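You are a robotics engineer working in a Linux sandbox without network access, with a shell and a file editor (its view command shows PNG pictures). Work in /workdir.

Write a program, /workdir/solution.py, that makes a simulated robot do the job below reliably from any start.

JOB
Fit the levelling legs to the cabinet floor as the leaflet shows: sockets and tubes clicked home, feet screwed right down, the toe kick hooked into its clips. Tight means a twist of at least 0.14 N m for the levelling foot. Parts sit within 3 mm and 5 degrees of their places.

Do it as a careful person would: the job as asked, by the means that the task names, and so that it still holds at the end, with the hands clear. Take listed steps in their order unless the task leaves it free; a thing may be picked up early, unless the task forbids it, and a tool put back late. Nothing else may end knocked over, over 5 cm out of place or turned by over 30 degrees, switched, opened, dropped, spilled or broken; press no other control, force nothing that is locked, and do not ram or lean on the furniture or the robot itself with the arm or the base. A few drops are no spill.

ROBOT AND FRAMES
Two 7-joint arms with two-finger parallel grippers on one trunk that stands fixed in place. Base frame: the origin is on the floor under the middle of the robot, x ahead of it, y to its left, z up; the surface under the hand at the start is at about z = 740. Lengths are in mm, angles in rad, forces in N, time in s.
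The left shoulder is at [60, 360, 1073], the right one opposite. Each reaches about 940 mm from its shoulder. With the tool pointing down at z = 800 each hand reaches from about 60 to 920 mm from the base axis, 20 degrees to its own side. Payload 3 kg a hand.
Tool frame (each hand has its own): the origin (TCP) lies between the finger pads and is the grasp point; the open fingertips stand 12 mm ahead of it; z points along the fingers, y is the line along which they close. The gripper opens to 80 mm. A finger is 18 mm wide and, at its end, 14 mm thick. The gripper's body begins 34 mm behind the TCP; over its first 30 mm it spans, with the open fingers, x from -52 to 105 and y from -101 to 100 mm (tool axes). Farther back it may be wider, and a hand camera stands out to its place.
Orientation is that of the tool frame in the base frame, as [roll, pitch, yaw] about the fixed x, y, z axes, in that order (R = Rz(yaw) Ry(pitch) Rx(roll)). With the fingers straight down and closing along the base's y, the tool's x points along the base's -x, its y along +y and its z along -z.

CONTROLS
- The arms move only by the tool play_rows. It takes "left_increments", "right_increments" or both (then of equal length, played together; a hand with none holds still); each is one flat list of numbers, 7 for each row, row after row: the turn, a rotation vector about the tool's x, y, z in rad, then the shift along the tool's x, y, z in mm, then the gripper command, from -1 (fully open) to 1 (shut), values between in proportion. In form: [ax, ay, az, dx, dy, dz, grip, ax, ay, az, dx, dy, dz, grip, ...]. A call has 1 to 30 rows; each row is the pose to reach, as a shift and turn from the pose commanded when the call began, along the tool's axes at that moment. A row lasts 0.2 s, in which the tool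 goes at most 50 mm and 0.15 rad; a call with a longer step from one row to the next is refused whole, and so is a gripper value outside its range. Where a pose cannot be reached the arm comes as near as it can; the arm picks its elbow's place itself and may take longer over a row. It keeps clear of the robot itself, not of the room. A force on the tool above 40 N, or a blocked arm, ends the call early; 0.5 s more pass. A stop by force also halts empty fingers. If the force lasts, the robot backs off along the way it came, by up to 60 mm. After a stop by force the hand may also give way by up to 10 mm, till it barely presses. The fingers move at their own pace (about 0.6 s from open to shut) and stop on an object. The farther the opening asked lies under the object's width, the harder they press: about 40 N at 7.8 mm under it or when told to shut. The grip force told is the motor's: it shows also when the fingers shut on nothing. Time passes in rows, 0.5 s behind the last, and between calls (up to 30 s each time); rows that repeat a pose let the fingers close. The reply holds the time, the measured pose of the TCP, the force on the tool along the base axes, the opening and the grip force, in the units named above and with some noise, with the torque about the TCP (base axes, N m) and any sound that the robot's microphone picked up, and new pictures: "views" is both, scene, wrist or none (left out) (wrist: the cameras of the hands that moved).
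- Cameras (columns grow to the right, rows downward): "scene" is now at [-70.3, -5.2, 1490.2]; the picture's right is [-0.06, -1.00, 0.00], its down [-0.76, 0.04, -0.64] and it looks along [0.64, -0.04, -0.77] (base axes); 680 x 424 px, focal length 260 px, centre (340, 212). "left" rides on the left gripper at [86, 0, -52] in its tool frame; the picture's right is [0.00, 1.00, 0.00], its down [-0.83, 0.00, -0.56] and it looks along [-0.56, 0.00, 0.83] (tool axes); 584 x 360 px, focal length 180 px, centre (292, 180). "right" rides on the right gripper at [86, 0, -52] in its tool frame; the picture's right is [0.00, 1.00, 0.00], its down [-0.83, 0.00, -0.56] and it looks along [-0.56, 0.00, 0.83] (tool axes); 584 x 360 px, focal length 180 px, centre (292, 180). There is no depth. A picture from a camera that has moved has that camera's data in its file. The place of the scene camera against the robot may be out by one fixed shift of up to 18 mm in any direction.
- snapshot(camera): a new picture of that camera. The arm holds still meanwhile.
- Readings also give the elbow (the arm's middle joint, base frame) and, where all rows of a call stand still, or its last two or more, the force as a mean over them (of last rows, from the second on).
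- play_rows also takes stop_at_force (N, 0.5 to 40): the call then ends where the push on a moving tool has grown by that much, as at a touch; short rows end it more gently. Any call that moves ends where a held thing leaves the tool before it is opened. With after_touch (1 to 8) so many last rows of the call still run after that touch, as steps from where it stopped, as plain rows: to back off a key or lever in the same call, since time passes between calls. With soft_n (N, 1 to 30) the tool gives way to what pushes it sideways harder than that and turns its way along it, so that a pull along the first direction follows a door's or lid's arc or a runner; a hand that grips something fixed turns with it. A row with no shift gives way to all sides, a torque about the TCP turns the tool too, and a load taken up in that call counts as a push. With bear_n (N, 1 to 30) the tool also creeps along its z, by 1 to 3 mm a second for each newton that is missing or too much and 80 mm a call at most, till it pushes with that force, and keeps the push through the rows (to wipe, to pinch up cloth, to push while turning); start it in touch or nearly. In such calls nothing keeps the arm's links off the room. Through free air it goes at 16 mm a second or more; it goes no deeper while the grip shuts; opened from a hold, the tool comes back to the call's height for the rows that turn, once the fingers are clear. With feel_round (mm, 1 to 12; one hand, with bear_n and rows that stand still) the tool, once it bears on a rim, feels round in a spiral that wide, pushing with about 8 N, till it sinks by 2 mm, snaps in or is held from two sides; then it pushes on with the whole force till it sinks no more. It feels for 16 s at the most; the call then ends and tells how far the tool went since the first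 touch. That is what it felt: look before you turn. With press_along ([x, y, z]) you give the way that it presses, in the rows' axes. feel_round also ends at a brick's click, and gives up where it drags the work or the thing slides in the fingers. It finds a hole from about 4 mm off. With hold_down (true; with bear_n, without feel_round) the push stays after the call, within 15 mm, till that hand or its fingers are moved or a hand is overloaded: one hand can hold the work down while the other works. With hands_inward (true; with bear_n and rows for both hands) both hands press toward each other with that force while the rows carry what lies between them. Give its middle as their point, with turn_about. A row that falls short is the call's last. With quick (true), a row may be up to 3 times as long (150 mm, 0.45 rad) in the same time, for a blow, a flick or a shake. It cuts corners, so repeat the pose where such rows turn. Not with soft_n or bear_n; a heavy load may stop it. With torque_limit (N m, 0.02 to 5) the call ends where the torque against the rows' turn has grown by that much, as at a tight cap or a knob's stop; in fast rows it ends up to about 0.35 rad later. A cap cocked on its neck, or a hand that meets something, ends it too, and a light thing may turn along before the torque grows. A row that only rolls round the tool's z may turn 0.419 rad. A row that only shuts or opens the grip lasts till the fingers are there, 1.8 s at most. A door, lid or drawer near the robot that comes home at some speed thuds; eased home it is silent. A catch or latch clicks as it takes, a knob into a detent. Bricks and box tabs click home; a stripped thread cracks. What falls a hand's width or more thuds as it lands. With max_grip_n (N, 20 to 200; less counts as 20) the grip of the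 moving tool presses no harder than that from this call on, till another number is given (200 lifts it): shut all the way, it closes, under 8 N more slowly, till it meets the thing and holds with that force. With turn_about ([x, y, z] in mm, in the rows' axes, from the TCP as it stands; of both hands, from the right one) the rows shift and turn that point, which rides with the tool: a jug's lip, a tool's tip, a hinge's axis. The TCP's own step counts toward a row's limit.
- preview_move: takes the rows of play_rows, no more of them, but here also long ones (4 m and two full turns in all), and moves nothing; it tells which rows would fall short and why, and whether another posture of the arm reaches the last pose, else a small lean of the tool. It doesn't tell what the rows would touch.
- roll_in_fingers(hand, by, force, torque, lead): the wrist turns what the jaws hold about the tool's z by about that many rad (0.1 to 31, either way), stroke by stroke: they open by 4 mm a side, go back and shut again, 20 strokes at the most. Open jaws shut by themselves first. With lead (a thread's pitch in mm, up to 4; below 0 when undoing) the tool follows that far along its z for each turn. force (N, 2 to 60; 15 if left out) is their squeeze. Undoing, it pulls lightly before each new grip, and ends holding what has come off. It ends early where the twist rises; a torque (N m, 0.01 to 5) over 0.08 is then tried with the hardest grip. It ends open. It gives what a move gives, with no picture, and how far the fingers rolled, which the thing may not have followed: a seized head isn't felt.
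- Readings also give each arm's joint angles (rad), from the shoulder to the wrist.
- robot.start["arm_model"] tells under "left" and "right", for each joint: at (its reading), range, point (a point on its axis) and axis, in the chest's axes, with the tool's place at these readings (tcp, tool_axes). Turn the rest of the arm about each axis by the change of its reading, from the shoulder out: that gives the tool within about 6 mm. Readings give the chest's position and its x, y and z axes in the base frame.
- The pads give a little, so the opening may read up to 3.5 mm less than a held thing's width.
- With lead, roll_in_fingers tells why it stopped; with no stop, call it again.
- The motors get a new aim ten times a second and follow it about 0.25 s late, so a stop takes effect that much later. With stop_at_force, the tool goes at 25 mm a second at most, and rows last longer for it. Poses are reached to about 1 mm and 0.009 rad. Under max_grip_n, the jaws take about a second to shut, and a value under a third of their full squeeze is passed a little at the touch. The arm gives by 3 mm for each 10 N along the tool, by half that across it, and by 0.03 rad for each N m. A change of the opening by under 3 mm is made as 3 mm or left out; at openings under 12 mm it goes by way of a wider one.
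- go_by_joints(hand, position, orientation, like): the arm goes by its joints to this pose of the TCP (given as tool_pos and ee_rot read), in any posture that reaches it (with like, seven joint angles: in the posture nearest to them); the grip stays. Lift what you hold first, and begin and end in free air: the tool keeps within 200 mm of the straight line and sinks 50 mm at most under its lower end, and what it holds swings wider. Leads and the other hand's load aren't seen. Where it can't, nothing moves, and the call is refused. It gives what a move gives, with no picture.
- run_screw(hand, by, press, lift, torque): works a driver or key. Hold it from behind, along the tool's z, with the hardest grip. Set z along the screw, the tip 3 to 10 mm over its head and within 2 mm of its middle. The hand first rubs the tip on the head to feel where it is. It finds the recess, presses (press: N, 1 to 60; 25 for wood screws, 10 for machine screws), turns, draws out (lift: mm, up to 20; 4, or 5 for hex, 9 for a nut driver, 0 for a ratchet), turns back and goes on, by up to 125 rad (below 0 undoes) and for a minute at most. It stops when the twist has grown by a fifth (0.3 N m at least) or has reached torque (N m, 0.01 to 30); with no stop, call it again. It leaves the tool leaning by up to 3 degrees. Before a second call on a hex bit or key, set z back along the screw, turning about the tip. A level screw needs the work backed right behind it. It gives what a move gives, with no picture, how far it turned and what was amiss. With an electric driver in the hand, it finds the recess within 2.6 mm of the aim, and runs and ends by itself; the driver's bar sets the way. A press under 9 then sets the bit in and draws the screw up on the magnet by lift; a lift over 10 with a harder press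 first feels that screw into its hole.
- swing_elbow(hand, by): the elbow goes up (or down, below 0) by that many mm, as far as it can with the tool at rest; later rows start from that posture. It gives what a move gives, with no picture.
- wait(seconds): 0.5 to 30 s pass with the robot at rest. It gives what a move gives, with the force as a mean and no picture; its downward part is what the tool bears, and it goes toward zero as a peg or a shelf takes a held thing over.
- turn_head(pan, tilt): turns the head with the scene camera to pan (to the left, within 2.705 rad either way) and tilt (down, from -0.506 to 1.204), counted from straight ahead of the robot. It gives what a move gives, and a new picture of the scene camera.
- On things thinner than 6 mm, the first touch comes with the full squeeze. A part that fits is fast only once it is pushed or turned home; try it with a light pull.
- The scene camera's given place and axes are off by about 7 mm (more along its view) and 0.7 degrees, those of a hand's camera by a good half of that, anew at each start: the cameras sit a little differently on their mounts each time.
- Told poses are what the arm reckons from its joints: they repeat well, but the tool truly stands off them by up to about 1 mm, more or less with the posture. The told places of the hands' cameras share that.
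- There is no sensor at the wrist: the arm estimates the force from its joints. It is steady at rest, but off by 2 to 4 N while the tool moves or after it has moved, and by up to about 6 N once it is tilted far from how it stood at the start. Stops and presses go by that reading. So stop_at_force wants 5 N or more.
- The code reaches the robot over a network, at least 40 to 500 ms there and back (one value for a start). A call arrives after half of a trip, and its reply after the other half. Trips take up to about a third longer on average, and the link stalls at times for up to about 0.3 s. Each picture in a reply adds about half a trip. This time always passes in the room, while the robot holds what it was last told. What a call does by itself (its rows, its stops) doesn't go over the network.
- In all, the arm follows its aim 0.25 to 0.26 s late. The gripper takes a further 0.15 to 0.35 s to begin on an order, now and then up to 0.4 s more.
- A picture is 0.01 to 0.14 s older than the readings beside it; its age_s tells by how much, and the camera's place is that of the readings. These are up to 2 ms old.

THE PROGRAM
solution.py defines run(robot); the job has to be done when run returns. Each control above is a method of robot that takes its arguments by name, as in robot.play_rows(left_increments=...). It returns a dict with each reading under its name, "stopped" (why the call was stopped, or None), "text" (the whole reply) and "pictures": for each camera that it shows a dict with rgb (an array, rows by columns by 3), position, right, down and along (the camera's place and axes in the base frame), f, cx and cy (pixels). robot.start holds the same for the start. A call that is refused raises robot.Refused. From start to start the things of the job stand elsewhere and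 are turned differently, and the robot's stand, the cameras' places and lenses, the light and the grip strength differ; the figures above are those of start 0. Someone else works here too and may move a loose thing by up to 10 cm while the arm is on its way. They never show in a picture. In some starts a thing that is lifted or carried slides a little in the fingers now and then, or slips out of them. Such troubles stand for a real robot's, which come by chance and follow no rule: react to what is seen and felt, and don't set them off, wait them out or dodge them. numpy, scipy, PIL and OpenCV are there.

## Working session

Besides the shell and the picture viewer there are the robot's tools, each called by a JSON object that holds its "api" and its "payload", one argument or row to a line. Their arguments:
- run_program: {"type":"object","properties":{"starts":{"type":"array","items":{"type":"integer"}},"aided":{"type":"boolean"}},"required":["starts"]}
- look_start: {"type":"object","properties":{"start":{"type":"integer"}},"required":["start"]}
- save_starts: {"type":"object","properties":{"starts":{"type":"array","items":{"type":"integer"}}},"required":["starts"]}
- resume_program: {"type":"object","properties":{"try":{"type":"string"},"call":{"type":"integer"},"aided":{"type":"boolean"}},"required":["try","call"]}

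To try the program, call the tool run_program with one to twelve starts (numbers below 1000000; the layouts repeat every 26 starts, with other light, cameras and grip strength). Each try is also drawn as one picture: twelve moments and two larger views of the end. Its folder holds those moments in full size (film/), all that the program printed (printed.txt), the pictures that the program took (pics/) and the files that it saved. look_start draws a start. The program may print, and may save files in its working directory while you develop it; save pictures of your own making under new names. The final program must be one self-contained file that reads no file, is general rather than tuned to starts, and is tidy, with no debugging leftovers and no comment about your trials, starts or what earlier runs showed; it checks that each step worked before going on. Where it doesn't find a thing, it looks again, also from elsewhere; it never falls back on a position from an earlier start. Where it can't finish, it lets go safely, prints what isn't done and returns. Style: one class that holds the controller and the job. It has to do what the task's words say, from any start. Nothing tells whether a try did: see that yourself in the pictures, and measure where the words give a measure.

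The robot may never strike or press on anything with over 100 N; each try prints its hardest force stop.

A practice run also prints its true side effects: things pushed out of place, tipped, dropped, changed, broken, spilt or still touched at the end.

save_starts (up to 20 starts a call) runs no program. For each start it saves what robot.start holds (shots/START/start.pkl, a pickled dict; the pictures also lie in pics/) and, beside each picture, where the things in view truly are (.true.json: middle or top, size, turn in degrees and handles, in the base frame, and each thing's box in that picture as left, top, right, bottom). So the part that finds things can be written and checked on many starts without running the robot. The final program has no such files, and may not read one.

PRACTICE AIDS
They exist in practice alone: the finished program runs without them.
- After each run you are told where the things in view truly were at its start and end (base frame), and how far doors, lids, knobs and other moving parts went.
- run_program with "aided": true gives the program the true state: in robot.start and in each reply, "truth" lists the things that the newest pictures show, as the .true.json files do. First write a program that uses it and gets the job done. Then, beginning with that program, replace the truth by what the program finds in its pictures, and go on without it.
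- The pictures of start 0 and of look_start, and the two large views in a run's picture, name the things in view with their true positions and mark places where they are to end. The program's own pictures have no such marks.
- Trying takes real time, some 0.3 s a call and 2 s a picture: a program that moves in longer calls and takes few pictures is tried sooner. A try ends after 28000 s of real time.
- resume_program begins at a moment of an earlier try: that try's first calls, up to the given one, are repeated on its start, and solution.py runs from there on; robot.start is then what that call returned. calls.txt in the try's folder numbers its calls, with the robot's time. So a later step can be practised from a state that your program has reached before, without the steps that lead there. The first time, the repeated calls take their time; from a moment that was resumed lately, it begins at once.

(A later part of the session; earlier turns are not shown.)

```bash
cd /workdir && ls && wc -l src/* && cat build.sh && cat src/a_head.py
```

```text
__pycache__
base.py
build.sh
cal0.py
d1.py
e1.py
e2.py
e3.py
e4.py
e5.py
e6.py
e7.py
ed.py
ev.py
hook.py
kin.py
lay.py
lay2.py
lg.py
mkset.py
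p1.py
p2.py
p3.py
p4.py
p5.py
pics
q1.py
q2.py
q3.py
rect.py
runs
rv.py
sheet.py
sheet2.py
shots
show.py
shows.py
solution.py
src
src_v1
src_v2
start0
tmp
v0.py
v1.py
v2.py
v3.py
v4.py
v5.py
v6.py
v7.py
v8.py
v9.py
vt.py
  309 src/a_head.py
  287 src/b_vision.py
  225 src/c_motion.py
  254 src/d_see.py
  498 src/e_job.py
 1573 total
#!/bin/bash
# build.sh [final | dev [state.pkl]]
cd /workdir
cat src/a_head.py src/b_vision.py src/c_motion.py src/d_see.py src/e_job.py > solution.py
if [ "$1" = dev ]; then
  cat hook.py >> solution.py
  if [ -n "$2" ]; then python3 -c "
import sys,base64,zlib,re
p=sys.argv[1]; print('RESUME = (%d, %r)'%(int(re.search(r'state_(\d+)',p).group(1)),base64.b64encode(zlib.compress(open(p,'rb').read())).decode()))" $2 >> solution.py; fi
fi
python3 -m py_compile solution.py && wc -l solution.py
"""Fit the levelling legs and the toe kick to a cabinet floor, in the order of the leaflet.

The hand cameras are calibrated on the floor panel, the parts are found by fitting their
outlines, and every grasp is planned against a model of the bench. Lengths are in mm.
"""
from contextlib import suppress
from functools import cache
from itertools import product
from types import SimpleNamespace as Record

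import cv2
import numpy as np
from scipy.optimize import least_squares
from scipy.spatial.transform import Rotation

HANDS = ('left', 'right')
SIDE = {'left': 1, 'right': -1}
OTHER = {'left': 'right', 'right': 'left'}
UP = np.array([0.0, 0.0, 1.0])
FINGERS_DOWN = np.diag([-1.0, 1.0, -1.0])
CAMERA_AT = np.array([86.0, 0.0, -52.0])
CAMERA_LOOKS = np.array([-0.563, 0.0, 0.826])

BENCH_Z = 740.0
PANEL_HALF = np.array([140.0, 150.0])
PANEL_THICKNESS = 18.0
CLEAR_Z = 880.0
BACK_OFF = 45.0
LOOK_RISE = 60.0
PICK_COST = 20.0
TIGHT = 0.42
G1, G2, G3 = 3, 0.1, 0.0
B1, B2, B3 = 0.7, 0.25, 0.85
C1, C2, C3, C4, W0 = 0.1, 0.01, 0.45, 0.35, 0.2
K1, K2, K3, K4, K5 = 0.75, 0.1, 0.5, 0.6, 0.12
MOST_SURVEYS = 24
HOLES = np.array([[90.0, -100, 0], [90, 100, 0], [-40, -100, 0], [-40, 100, 0]])
HOLE_RADIUS = 7.2
KICK_SEAT = np.array([-87.5, 0.0, 0.0])
POCKET = np.array([33.0, 0.0, 3.0])
NEEDED = {'socket': 4, 'tube': 4, 'clip': 2, 'foot': 4}


class Lost(Exception):
    """A part is not where it was thought to be; the arguments are views of the place."""


class Unfinished(Exception):
    """The job cannot be carried on."""


def rod(radius, low, high, x=0.0):
    """An upright cylinder as a solid: middle, half sizes and radius."""
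    return [x, 0, (low + high) / 2, 0, 0, (high - low) / 2, radius]


def slab(xs, ys, zs):
    """A box as a solid: middle, half sizes and radius."""
    spans = np.array([xs, ys, zs], float)
    return [*spans.mean(1), *np.ptp(spans, axis=1) / 2, 0]


# A part's z points up once it is fitted, and a clip's x points to its pocket. Rests are the tilts
# in degrees at which a part lies still, each with the number of picks it then takes to fit it.
# Holds are rods that the fingers may close on, at certain heights and turns. Entry, rest and home
# are heights of the part over the panel: as it meets its seat, slid in lightly, and finished.
SHAPES = {
    'socket': Record(tone='black', solids=[rod(7, -20.5, -7.5), rod(29, -7.5, -4.5), rod(21.25, -4.5, 20.5)],
                     rests={0: 1, 30: 2, 107: 3, 180: 4},
                     holds=[(rod(21.25, -1.5, 20.5), (11, 14, 17), [0]), (rod(7, -20.5, -7.5), (-22,), [0])],
                     entry=20.5, rest=9.0, home=7.5),
    'tube': Record(tone='black', solids=[rod(15, -36, 36)],
                   rests={0: 1, 90: 2, 180: 3},
                   holds=[(rod(15, -36, 36), (24, 12, 0, -12, -24), [0])],
                   entry=64.0, rest=44.0, home=42.0),
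    'clip': Record(tone='orange', solids=[rod(19.7, -9, 9), slab((15, 26), (-9.5, 9.5), (-9, 9)),
                                          slab((25.5, 40.3), (-16, 16), (-9, 9))],
                   rests={0: 1},
                   holds=[(rod(30, -9, 9, 10.3), (6, 10), [90, 270]),
                          (rod(19.7, -9, 9), (6, 10), [0, 15, 30, 150, 165, 180, 195, 210, 330, 345])],
                   entry=87.0, rest=37.0, home=37.0),
    'foot': Record(tone='grey', solids=[rod(8, -20, 2), rod(13, 2, 7), rod(24.25, 7, 20)],
                   rests={0: 1, 59: 2, 90: 3, 180: 4},
                   holds=[(rod(24.25, 7, 20), (10, 14, 18), [0]), (rod(8, -20, 2), (-13,), [0])],
                   entry=98.0, rest=84.0, home=76.0),
    'kick': Record(tone='plain', solids=[slab((-150, 150), (-6, 6), (-46, 46)),
                                         *[slab((x - 12, x + 12), (6, 16), (1, 9)) for x in (-100, 100)],
                                         *[slab((x - 10, x + 10), (13, 16), (-16, 1)) for x in (-100, 100)]],
                   rests={0: 1}, entry=62.0, rest=46.0, home=46.0),
    'panel': Record(tone='plain', solids=[slab((-140, 140), (-150, 150), (-18, 0))]),
    'rack': Record(tone='wood', solids=[slab((-75, 75), (-75, 75), (-1, 0))],
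                   bulk=[slab((-75, 75), (-75, 75), (-30, 0))]),
    'leaflet': Record(tone='white', solids=[slab((0, 320), (-211, 211), (-1, 0))],
                      bulk=[slab((-4, 330), (-215, 215), (-160, 3))]),
    'jig': Record(solids=[slab(sorted((80 * x, 157 * x)), sorted((90 * y, 167 * y)), (-18, -3))
                          for x in (-1, 1) for y in (-1, 1)]),
    'holder': Record(solids=[slab((x - 11, x + 11), (-26, 26), (-52, -28)) for x in (-50, 50)]),
}


# ---------------------------------------------------------------------------- geometry

def unit(v):
    v = np.asarray(v, float)
    return v / (np.linalg.norm(v, axis=-1, keepdims=True) + 1e-12)


def turn(axis, angle):
    return Rotation.from_rotvec(np.asarray(axis, float) * angle).as_matrix()


def rotvec(matrix):
    return Rotation.from_matrix(matrix).as_rotvec()


def pose(place=(0, 0, 0), axes=np.eye(3)):
    """A rigid transform as a 4 x 4 matrix."""
    matrix = np.eye(4)
    matrix[:3, :3], matrix[:3, 3] = axes, place
    return matrix


SPINS = np.array([pose(axes=turn(UP, spin)) for spin in np.arange(24) * np.pi / 12])


def apply(matrix, points):
    return np.asarray(points, float) @ matrix[:3, :3].T + matrix[:3, 3]


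def carried(matrices, points):
    """The same points under each of several transforms."""
    return points @ matrices[:, :3, :3].transpose(0, 2, 1) + matrices[:, None, :3, 3]


def shifted(matrix, by):
    moved = matrix.copy()
    moved[..., :3, 3] += by
    return moved


def apart(first, second):
    """The distance between two poses, and the angle between their z axes in degrees."""
    return np.linalg.norm(first[:3, 3] - second[:3, 3]), tilt(np.linalg.inv(first) @ second)


def heading(vector):
    return np.arctan2(vector[1], vector[0])


def tilt(matrix):
    """The angle of the z axis from upright, in degrees."""
    return np.degrees(np.arccos(np.clip(matrix[..., 2, 2], -1, 1)))


def tool_axes(yaw, pitch=0.0):
    """Fingers down with the camera looking toward yaw; pitch swings the fingers that way."""
    return turn(UP, yaw) @ turn([0, 1, 0], -pitch) @ FINGERS_DOWN


KICK_HOLDS = np.array([pose([-30, 0, 34], tool_axes(0)), pose([30, 0, 34], tool_axes(np.pi))])


def looking_at(target, distance, yaw=0.0, pitch=0.0):
    """The tool pose that puts a target in the middle of the hand's picture."""
    axes = tool_axes(yaw, pitch)
    return pose(target - axes @ (CAMERA_AT + distance * CAMERA_LOOKS), axes)


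def circle(radius, z, count=40):
    angle = np.arange(count) * 2 * np.pi / count
    return np.column_stack([radius * np.cos(angle), radius * np.sin(angle), np.full(count, z)])


def grid(*spans):
    return np.stack(np.meshgrid(*spans, indexing='ij'), -1).reshape(-1, len(spans)).astype(float)


def corners(solid):
    """Points whose convex hull is the solid."""
    if solid[6]:
        return np.vstack([circle(solid[6], -solid[5]), circle(solid[6], solid[5])]) + solid[:3]
    return grid([-1, 1], [-1, 1], [-1, 1]) * solid[3:6] + solid[:3]


@cache
def pieces(kind):
    return [corners(solid) for solid in SHAPES[kind].solids]


@cache
def bulk(kind):
    """The solids that a hand must keep out of."""
    return np.array(getattr(SHAPES[kind], 'bulk', SHAPES[kind].solids))


def distance(solids, points):
    """The signed distance of points from the nearest of some solids."""
    gaps = np.full(points.shape[:-1], np.inf)
    for solid in solids:
        x, y, z = np.moveaxis(abs(points - solid[:3]) - solid[3:6], -1, 0)
        flat = np.hypot(np.maximum(x, 0), np.maximum(y, 0)) + np.minimum(np.maximum(x, y), 0) - solid[6]
        gaps = np.minimum(gaps, np.hypot(np.maximum(flat, 0), np.maximum(z, 0)) + np.minimum(np.maximum(flat, z), 0))
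    return gaps


def levelled(placed):
    """The same pose of a round part, turned about its axis till its y is level."""
    axis = placed[:3, 2]
    across = unit(np.cross(UP, axis)) if abs(axis[2]) < 0.9999 else unit(np.cross(axis, [1, 0, 0]))
    return pose(placed[:3, 3], np.column_stack([np.cross(across, axis), across, axis]))


def spun(placed):
    """The poses that a round part may as well be said to have."""
    return levelled(placed) @ SPINS


def resting(kind, degrees, yaw, place):
    """The pose of a part that lies on a place with its top tilted toward yaw."""
    axes = turn(UP, yaw) @ turn([0, 1, 0], np.radians(degrees))
    return pose(place - UP * (np.vstack(pieces(kind)) @ axes[2]).min(), axes)


def taper(low, high):
    """The corners of a tapering block between two rectangles (z, x span, y span)."""
    return np.vstack([grid(xs, ys, [z]) for z, xs, ys in (low, high)])


def finger_blocks(opening):
    """The fingers as convex blocks in the tool's frame."""
    face = opening / 2
    tip = taper((12, (-9, 9), (face, face + 14)), (-8, (-9, 9), (face, face + 15)))
    shank = taper((-8, (-9, 9), (face + 2, face + 15)), (-34, (-12, 12), (face + 6, face + 31)))
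    return [block * [1, side, 1] for block in (tip, shank) for side in (1, -1)]


BODY_BLOCKS = [
    taper((-34, (-21, 21), (-100, 100)), (-100, (-32, 32), (-102, 102))),
    taper((-42, (-53, -30), (-17, 17)), (-85, (-53, -30), (-17, 17))),
    taper((-44, (88, 99), (-22, 22)), (-86, (72, 116), (-22, 22))),
    taper((-64, (26, 76), (-15, 15)), (-100, (30, 90), (-15, 15))),
    taper((-100, (-44, 44), (-44, 44)), (-200, (-46, 46), (-46, 46))),
]


def skin(block, spacing):
    """Points over the surface of a block of eight corners."""
    cube = block.reshape(2, 2, 2, 3)
    lengths = [np.linalg.norm(np.diff(cube, axis=k), axis=-1).max() for k in range(3)]
    shares = grid(*[np.linspace(0, 1, int(np.ceil(length / spacing)) + 1) for length in lengths])
    shares = shares[((shares == 0) | (shares == 1)).any(1)]
    return np.einsum('ni,nj,nk,ijkl->nl', *[np.column_stack([1 - s, s]) for s in shares.T], cube)


@cache
def skin_of(kind):
    """Points over a thing in its own frame."""
    return np.vstack([piece if len(piece) > 8 else skin(piece, 15) for piece in pieces(kind)])


@cache
def hand_points(opening):
    """Points over the hand in the tool's frame."""
    spacings = [7] * 4 + [15, 17, 15, 17, 30]
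    return np.vstack([skin(block, step) for block, step in zip(finger_blocks(opening) + BODY_BLOCKS, spacings)])


def rests_for(kind, tool, width):
    """The ways to leave a part that is held so, the best first."""
    points, found = apply(tool, hand_points(width + 6)), []
    for (rest, picks), side in product(SHAPES[kind].rests.items(), (1, -1)):
        lying = resting(kind, side * rest, 0, np.zeros(3))
        lean = 180 - tilt(lying @ tool)
        if lean < 66 and apply(lying, points)[:, 2].min() > 4 and (side > 0 or rest % 180):
            found.append(Record(pose=lying, picks=picks, cost=PICK_COST * picks + (lean / 40) ** 2))
    return sorted(found, key=lambda rest: rest.cost)


@cache
def grips(kind):
    """The ways to hold a part: the tool in its frame, the rests it can be left in, and the picks still to come."""
    found = []
    holds = [(np.array(solid), *way) for solid, heights, spins in SHAPES[kind].holds for way in product(heights, spins)]
    for (solid, height, spin), slant, back in product(holds, range(-170, 181, 10), (0, 4, 7)):
        axes = tool_axes(np.radians(spin), np.radians(slant))
        tool, width = pose([solid[0], 0, height] - back * axes[:, 2], axes), 2 * solid[6]
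        line = apply(np.linalg.inv(tool), solid[:3] + np.outer(np.arange(0.5 - solid[5], solid[5]), UP))
        contact = ((abs(line[:, 0]) < 8) & (abs(line[:, 2] - 2) < 9)).sum()
        rubs = distance(bulk(kind), apply(tool, hand_points(width + 6))).min() < 1.2
        rests = [] if contact < 9 or rubs or (back and slant % 180 == 0) else rests_for(kind, tool, width)
        if rests:
            found.append(Record(tool=tool, width=width, rests=rests, cost=max(0, 16 - contact) / 4 + 100 / width,
                                picks=0 if slant == 0 and height >= 10 else rests[0].picks, rough=False))
    return found


def rough_grips(kind, placed):
    """Pinches of any sort on a part as it lies, for one that is too hemmed in for a proper grip."""
    inside = grid(*[np.arange(-42, 43, 3)] * 3)
    inside, found = inside[distance(bulk(kind), inside) < 0], []
    places = apply(placed, inside.mean(0)) + grid([-12, 0, 12], [-12, 0, 12], [6, 9, 13])
    for place, yaw, pitch in product(places, np.arange(24) * np.pi / 12, np.radians(range(-40, 41, 10))):
        tool = np.linalg.inv(placed) @ pose(place, tool_axes(yaw, pitch))
        x, y, z = apply(np.linalg.inv(tool), inside).T
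        swept, padded = y[(abs(x) < 11) & (z < 14)], y[(abs(x) < 7) & (abs(z - 1) < 8)]
        if len(padded) > 90 and np.ptp(swept) - np.ptp(padded) < 4 and np.ptp(swept) < 60:
            tool, width = tool @ pose([0, (swept.min() + swept.max()) / 2, 0]), 4.0 * round(np.ptp(swept) / 4 + 1)
            found.append(Record(tool=tool, width=width, cost=300 / len(padded) + abs(x.mean()) / 4, rough=True))
    return found
```

```bash
cd /workdir && cat src/b_vision.py
```

```text
# ---------------------------------------------------------------------------- pictures

def project(view, points):
    seen = (points - view.place) @ view.axes
    return seen[..., :2] / np.maximum(seen[..., 2:], 1.0) * view.f + view.centre


def sample(image, pixels):
    """Bilinear samples, from 0 to 1, of an image of bytes at an array of pixel positions; zero outside it."""
    flat = pixels.reshape(-1, 2).astype(np.float32)
    padded = np.concatenate([flat, np.zeros((-len(flat) % 512 or 512, 2), np.float32)])
    values = cv2.remap(image, padded.reshape(-1, 512, 2), None, cv2.INTER_LINEAR) / np.float32(255)
    return values.reshape((-1,) + image.shape[2:])[:len(flat)].reshape(pixels.shape[:-1] + image.shape[2:])


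def as_bytes(values):
    return np.round(255 * np.clip(values, 0, 1)).astype(np.uint8)


def ramp(values, zero, one):
    return np.clip((values - zero) / (one - zero), 0, 1)


def cover(view, blocks, grow=0):
    """The pixels that convex blocks cover, as a mask of bytes."""
    mask = np.zeros(view.raw.shape[:2], np.uint8)
    for block in blocks:
        hull = cv2.convexHull(np.round(project(view, block) * 8).astype(np.int32))
        cv2.fillConvexPoly(mask, hull, 255, shift=3)
    return cv2.dilate(mask, np.ones((2 * grow + 1,) * 2))


def placed_pieces(kind, placed):
    return [apply(placed, piece) for piece in pieces(kind)]


def screened(view, things):
    """The view with whatever some things cover taken as unseen."""
    covered = cover(view, [piece for thing in things for piece in placed_pieces(thing.kind, thing.pose)], 3)
    return Record(**{**vars(view), 'visible': view.visible & ~covered})


def tones_of(rgb, neutral):
    """How much each pixel looks like each material; neutral marks the grey panel, whose colour counts as 1."""
    red, green, blue = cv2.GaussianBlur(rgb, (0, 0), 0.9).transpose(2, 0, 1)
    light, warmth = (red + green + blue) / 3, (red - blue) / (red + blue + W0)
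    plain = ramp(warmth, 0.22, 0.10)
    bluish = np.where(neutral, ramp(cv2.GaussianBlur(warmth, (0, 0), 1.0), -0.003, -0.022), ramp(warmth, 0.13, 0.02))
    tones = {'plain': plain * ramp(light, 0.15, 0.35),
             'black': plain * np.where(neutral, ramp(light, B1, B2), ramp(light, B3, 0.42)),
             'grey': bluish * ramp(light, 0.25, 0.5),
             'orange': ramp((red - green) / (red + green + 0.1), 0.17, 0.29),
             'wood': (1 - plain) * ramp(blue, 0.3, 0.7),
             'white': plain * ramp(light, 0.9, 1.4),
             'blue': blue / 1.3}
    return {name: as_bytes(tone) for name, tone in tones.items()}


def outline(view, kind, placed, spacing=2.0):
    """Points on the outline of a thing as the view sees it, and their outward normals in the picture."""
    hulls = []
    for points in placed_pieces(kind, placed):
        pixels = project(view, points)
        order = cv2.convexHull(pixels.astype(np.float32), returnPoints=False)[:, 0]
        sides = np.roll(pixels[order], -1, 0) - pixels[order]
        hulls.append((points[order], pixels[order], sides, unit(sides[:, ::-1] * [1, -1])))
    found = []
    for hull in hulls:
        points, _, sides, normals = hull
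        lengths = np.linalg.norm(sides, axis=1) + 1e-9
        ends = np.cumsum(lengths)
        along = np.arange(0, ends[-1], max(spacing, ends[-1] / 400))
        k = np.searchsorted(ends, along)
        spots = points[k] + (np.roll(points, -1, 0) - points)[k] * (1 - (ends[k] - along) / lengths[k])[:, None]
        free = (spots - view.place) @ view.axes[:, 2] > 20
        for other in hulls:
            if other is not hull:
                free &= (project(view, spots) @ other[3].T - (other[1] * other[3]).sum(1)).max(1) > 0
        found.append(np.hstack([spots, normals[k]])[free])
    found = np.vstack(found)
    return found[:, :3], found[:, 3:]


def edges(view, tone, pixels, normals, reach):
    """How far out along each normal the best edge lies, and where that is a clear, visible one.

    An edge counts for the fall in a material's tone across it, and for any contrast that runs its way.
    """
    offsets = np.arange(-reach - 2, reach + 2.1, 0.25)
    line, at = pixels[:, None] + normals[:, None] * offsets[:, None], offsets[2:-2]
    profile, colours = sample(tone, line), sample(view.rgb, line)
    along = normals[:, None, ::-1] * [1, -1]
    change = np.linalg.norm(colours[:, :-4] - colours[:, 4:], axis=2)
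    drift = np.linalg.norm(sample(view.rgb, line[:, 2:-2] + along) - sample(view.rgb, line[:, 2:-2] - along), axis=2)
    contrast = np.clip((change - K1 * drift) / (colours[:, 2:-2].mean(2) + K2), 0, K3)
    strength = profile[:, :-4] - profile[:, 4:] + K4 * contrast
    peak = (strength * (1 - 0.4 * (at / reach) ** 2))[:, 6:-6].argmax(1) + 6
    near = abs(at - at[peak][:, None]) < 1.6
    weight = np.clip(change * near - 0.6 * (change * near).max(1, keepdims=True), 0, None) + 1e-9 * near
    hidden = ((sample(view.visible, line)[:, 2:-2] < 0.99) & near).any(1)
    return (weight * at).sum(1) / weight.sum(1), (strength[np.arange(len(peak)), peak] > K5) & ~hidden


def fit_outline(views, kind, placed, slack, reaches, expected=None, frame=None):
    """The pose whose outline lies on the edges in the views, and the share of the outline that does.

    Slack is how far it may be from the expected pose, along and about the axes of a frame.
    Both are the first guess unless given.
    """
    expected = placed if expected is None else expected
    frame = expected if frame is None else frame
    into, stiffness, share = np.linalg.inv(frame), np.diag(1 / np.asarray(slack, float) ** 2), 0.0
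    for reach in reaches:
        rows, misses, seen = [np.zeros((0, 6))], [np.zeros(0)], 0
        for view in views:
            points, normals = outline(view, kind, placed)
            pixels = project(view, points)
            shown = sample(view.visible, pixels) > 0.99
            if shown.sum() < 8:
                continue
            points, normals, pixels = points[shown], normals[shown], pixels[shown]
            depth = (points - view.place) @ view.axes[:, 2:]
            zoom = np.clip(200 / np.median(depth), 1, 2.2)
            offset, clear = edges(view, view.tones[SHAPES[kind].tone], pixels, normals, reach * zoom)
            pull = np.column_stack([normals * view.f, -((pixels - view.centre) * normals).sum(1)]) / depth / zoom
            pull = pull @ view.axes.T @ frame[:3, :3]
            rows.append(np.hstack([pull, np.cross(apply(into, points), pull)])[clear])
            misses.append(offset[clear] / zoom)
            seen += len(points)
        rows, misses = np.vstack(rows), np.concatenate(misses)
        moved = into @ placed @ np.linalg.inv(expected) @ frame
        moved, step = np.concatenate([moved[:3, 3], rotvec(moved[:3, :3])]), np.zeros(6)
        for scale in (reach, 0.4 * reach, 0.25 * reach):
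            weight = 1 / (1 + ((misses - rows @ step) / scale) ** 2) ** 2
            step = np.linalg.solve(rows.T * weight @ rows + stiffness, rows.T @ (weight * misses) - stiffness @ moved)
        placed = frame @ pose(step[:3], turn(step[3:], 1)) @ into @ placed
        share = (abs(misses - rows @ step) < 0.9).sum() / max(seen, 20)
    return placed, share


def fit_lying(views, kind, placed, play, reaches):
    """Like fit_outline for a loose part with some play along x, y and z; it lies in a rest if the views allow."""
    lean = 0.02 * play[0]
    placed, share = fit_outline(views, kind, placed, [*play, lean, lean, lean], reaches, frame=pose(placed[:3, 3]))
    odd = min((rest - tilt(placed) for rest in SHAPES[kind].rests), key=abs)
    if abs(odd) < 12:
        even = pose(placed[:3, 3], turn(levelled(placed)[:3, 1], np.radians(odd)) @ placed[:3, :3])
        even, most = fit_outline(views, kind, even, [*play, 1e-4, 1e-4, lean], (2, 2), frame=pose(even[:3, 3]))
        if most > share - 0.05:
            return even, most
    return placed, share


def best_shift(views, kind, placed, shifts, width):
    """The shifted pose with the most contrast across its outline, and that contrast."""
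    total, count = np.zeros(len(shifts)), 0
    for view in views:
        points, normals = outline(view, kind, placed, 4.0)
        pixels = project(view, points + shifts[:, None])
        across = normals * width * view.f / np.linalg.norm(points - view.place, axis=1, keepdims=True)
        inner, outer = (sample(view.tones[SHAPES[kind].tone], pixels + side * across) for side in (-1, 1))
        shown = sample(view.visible, pixels - across) * sample(view.visible, pixels + across)
        if G3:
            a, b = (sample(view.rgb, pixels + side * across) for side in (-1, 1))
            inner = inner + G3 * np.minimum(np.linalg.norm(a - b, axis=2) / ((a + b).mean(2) / 2 + 0.1), 0.5)
        total += ((inner - outer) * shown).sum(1)
        count += shown.sum(1)
    contrast = total / (count + 0.2 * np.max(count) + 10)
    return shifted(placed, shifts[contrast.argmax()]), contrast.max()


def aim_view(view, mount):
    """Set the view's true place and axes from the told ones and the error of the camera's mount."""
    view.place = view.told[:3, 3] + view.told[:3, :3] @ mount[:3]
    view.axes = view.told[:3, :3] @ turn(mount[3:], 1)


def panel_marks(panel):
    """Points on the rims of the holes and the panel's edges, and neighbours along and outward."""
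    rim, run = circle(1, 0, 20), np.linspace(-0.95, 0.95, 25)[:, None]
    points, outward = [hole + HOLE_RADIUS * rim for hole in HOLES], [-rim] * 4
    for side in circle(1, 0, 4):
        points.append((side + run * np.cross(UP, side)) * [*PANEL_HALF, 0])
        outward.append(np.tile(side, (len(run), 1)))
    points, outward = np.vstack(points), np.vstack(outward)
    return [apply(panel, points + 0.1 * step) for step in (0, np.cross(UP, outward), outward)]


def fit_panel(views, panel, mount, mount_slack, reaches):
    """The panel's pose and the camera's mount that agree best with the views, and the share of edges that fit."""
    def level(values):
        return pose(values[:3], turn(UP, values[3]))

    def misses(values, found):
        points = panel_marks(level(values))[0]
        parts = [(values - start) / slack]
        for view, (pixels, normals, clear) in zip(views, found):
            aim_view(view, values[4:])
            parts.append(((project(view, points[clear]) - pixels[clear]) * normals[clear]).sum(1))
        return np.concatenate(parts)

    start = np.concatenate([panel[:3, 3], [heading(panel[:3, 0])], mount])
    slack = np.concatenate([[30, 30, 3 if mount_slack > 0.5 else 0.02, 0.3], mount_slack * np.repeat([8, 0.01], 3)])
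    values = start
    for reach in reaches:
        found = []
        for view in views:
            aim_view(view, values[4:])
            pixels, along, outward = (project(view, points) for points in panel_marks(level(values)))
            normals = unit((along - pixels)[:, ::-1] * [1, -1])
            normals *= np.sign(((outward - pixels) * normals).sum(1, keepdims=True))
            offset, clear = edges(view, view.tones['blue'], pixels, normals, reach)
            found.append((pixels + normals * offset[:, None], normals, clear))
        result = least_squares(misses, values, args=(found,), loss='cauchy', f_scale=0.15 * reach, x_scale=slack)
        values = result.x
    return level(values), values[4:], np.mean(abs(misses(values, found)) < 0.7)


def best_views(views, place, count):
    """The views that show the most of the space round a place, from nearest and most nearly above."""
    def worth(view):
        shown = sample(view.visible, project(view, place + np.vstack([circle(30, 0, 12), circle(12, 0, 6)]))).mean()
        ray = view.place - place
        return (shown - 0.4) * unit(ray)[2] / max(np.linalg.norm(ray), 200)

    return [view for view in sorted(views, key=worth, reverse=True)[:count] if worth(view) > 0]


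def blobs(views, tone, low, high):
    """Places between two corners of the bench where all views agree that there is a material."""
    xs, ys = np.arange(low[0], high[0], 4.0), np.arange(low[1], high[1], 4.0)
    evidence = np.zeros((len(xs), len(ys)), np.float32)
    for level in (BENCH_Z + 15, BENCH_Z + 33, BENCH_Z + 50):
        marks = sum(sample(np.dstack([view.tones[tone] & view.visible, view.visible]),
                           project(view, grid(xs, ys, [level]))) for view in views)
        share = (marks[:, 0] / (marks[:, 1] + 0.2)).reshape(evidence.shape)
        evidence = np.maximum(evidence, cv2.GaussianBlur(share, (0, 0), 1.6))
    found = []
    while evidence.max() > 0.5 and len(found) < 24:
        i, k = np.unravel_index(evidence.argmax(), evidence.shape)
        found.append(np.array([xs[i], ys[k], BENCH_Z]))
        cv2.circle(evidence, (int(k), int(i)), 9, 0, -1)
    return found


def filled(views, kind, placed, taken=()):
    """How much of a part's picture has its material and is not explained by the parts taken."""
    good = area = 0
    for view in views:
        mask = cover(view, placed_pieces(kind, placed)) & view.visible
        others = cover(view, [piece for part in taken for piece in placed_pieces(part.kind, part.pose)])
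        good += (mask & ~others & view.tones[SHAPES[kind].tone]).sum()
        area += mask.sum()
    return good / (area + 255)


def guesses_at(views, kind, place):
    """The best fits of a kind of part, lying in any way near a place, on the bench or on a board."""
    shifts, fits = grid(np.arange(-20, 21, 4), np.arange(-20, 21, 4), [0, 18]), []
    for rest in SHAPES[kind].rests:
        if kind == 'tube' and rest == 180:
            continue
        span = np.pi if kind == 'tube' else 2 * np.pi
        yaws = [0] if rest % 180 == 0 and kind != 'clip' else np.arange(12) * span / 12
        rough = [best_shift(views[:3], kind, resting(kind, rest, yaw, place), shifts, G1) for yaw in yaws]
        for placed, contrast in sorted(rough, key=lambda entry: -entry[1])[:2]:
            if contrast > 0.2:
                placed = fit_lying(views, kind, placed, [20, 20, G2], (6, 5, 4))[0]
                fits.append(fit_lying(views, kind, placed, [20, 20, 20], (4, 3, 2, 2)))
    return [Record(kind=kind, pose=placed, score=share * filled(views, kind, placed), views=views)
            for placed, share in fits]


def open_end(views, tube):
    """Above zero where the views show the tube's bore at its top, below where at its bottom."""
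    vote = 0.0
    for view, end in product(views, (1, -1)):
        rim = project(view, apply(tube, circle(12, 36 * end, 24)))
        facing = unit(view.place - apply(tube, 36 * end * UP)) @ tube[:3, 2] * end
        if facing > 0.25 and sample(view.visible, rim).min() > 0.99:
            core = project(view, apply(tube, np.vstack([circle(radius, 36 * end, 12) for radius in (2, 4, 6)])))
            depth = (np.median(sample(view.rgb, rim)) + 0.005) / (np.percentile(sample(view.rgb, core), 30) + 0.005)
            size = min(cv2.minAreaRect(rim.astype(np.float32))[1])
            vote += end * ramp(size, 7, 12) * np.clip(2 * np.log(depth / 2.6), -1, 1.5)
    return vote
```

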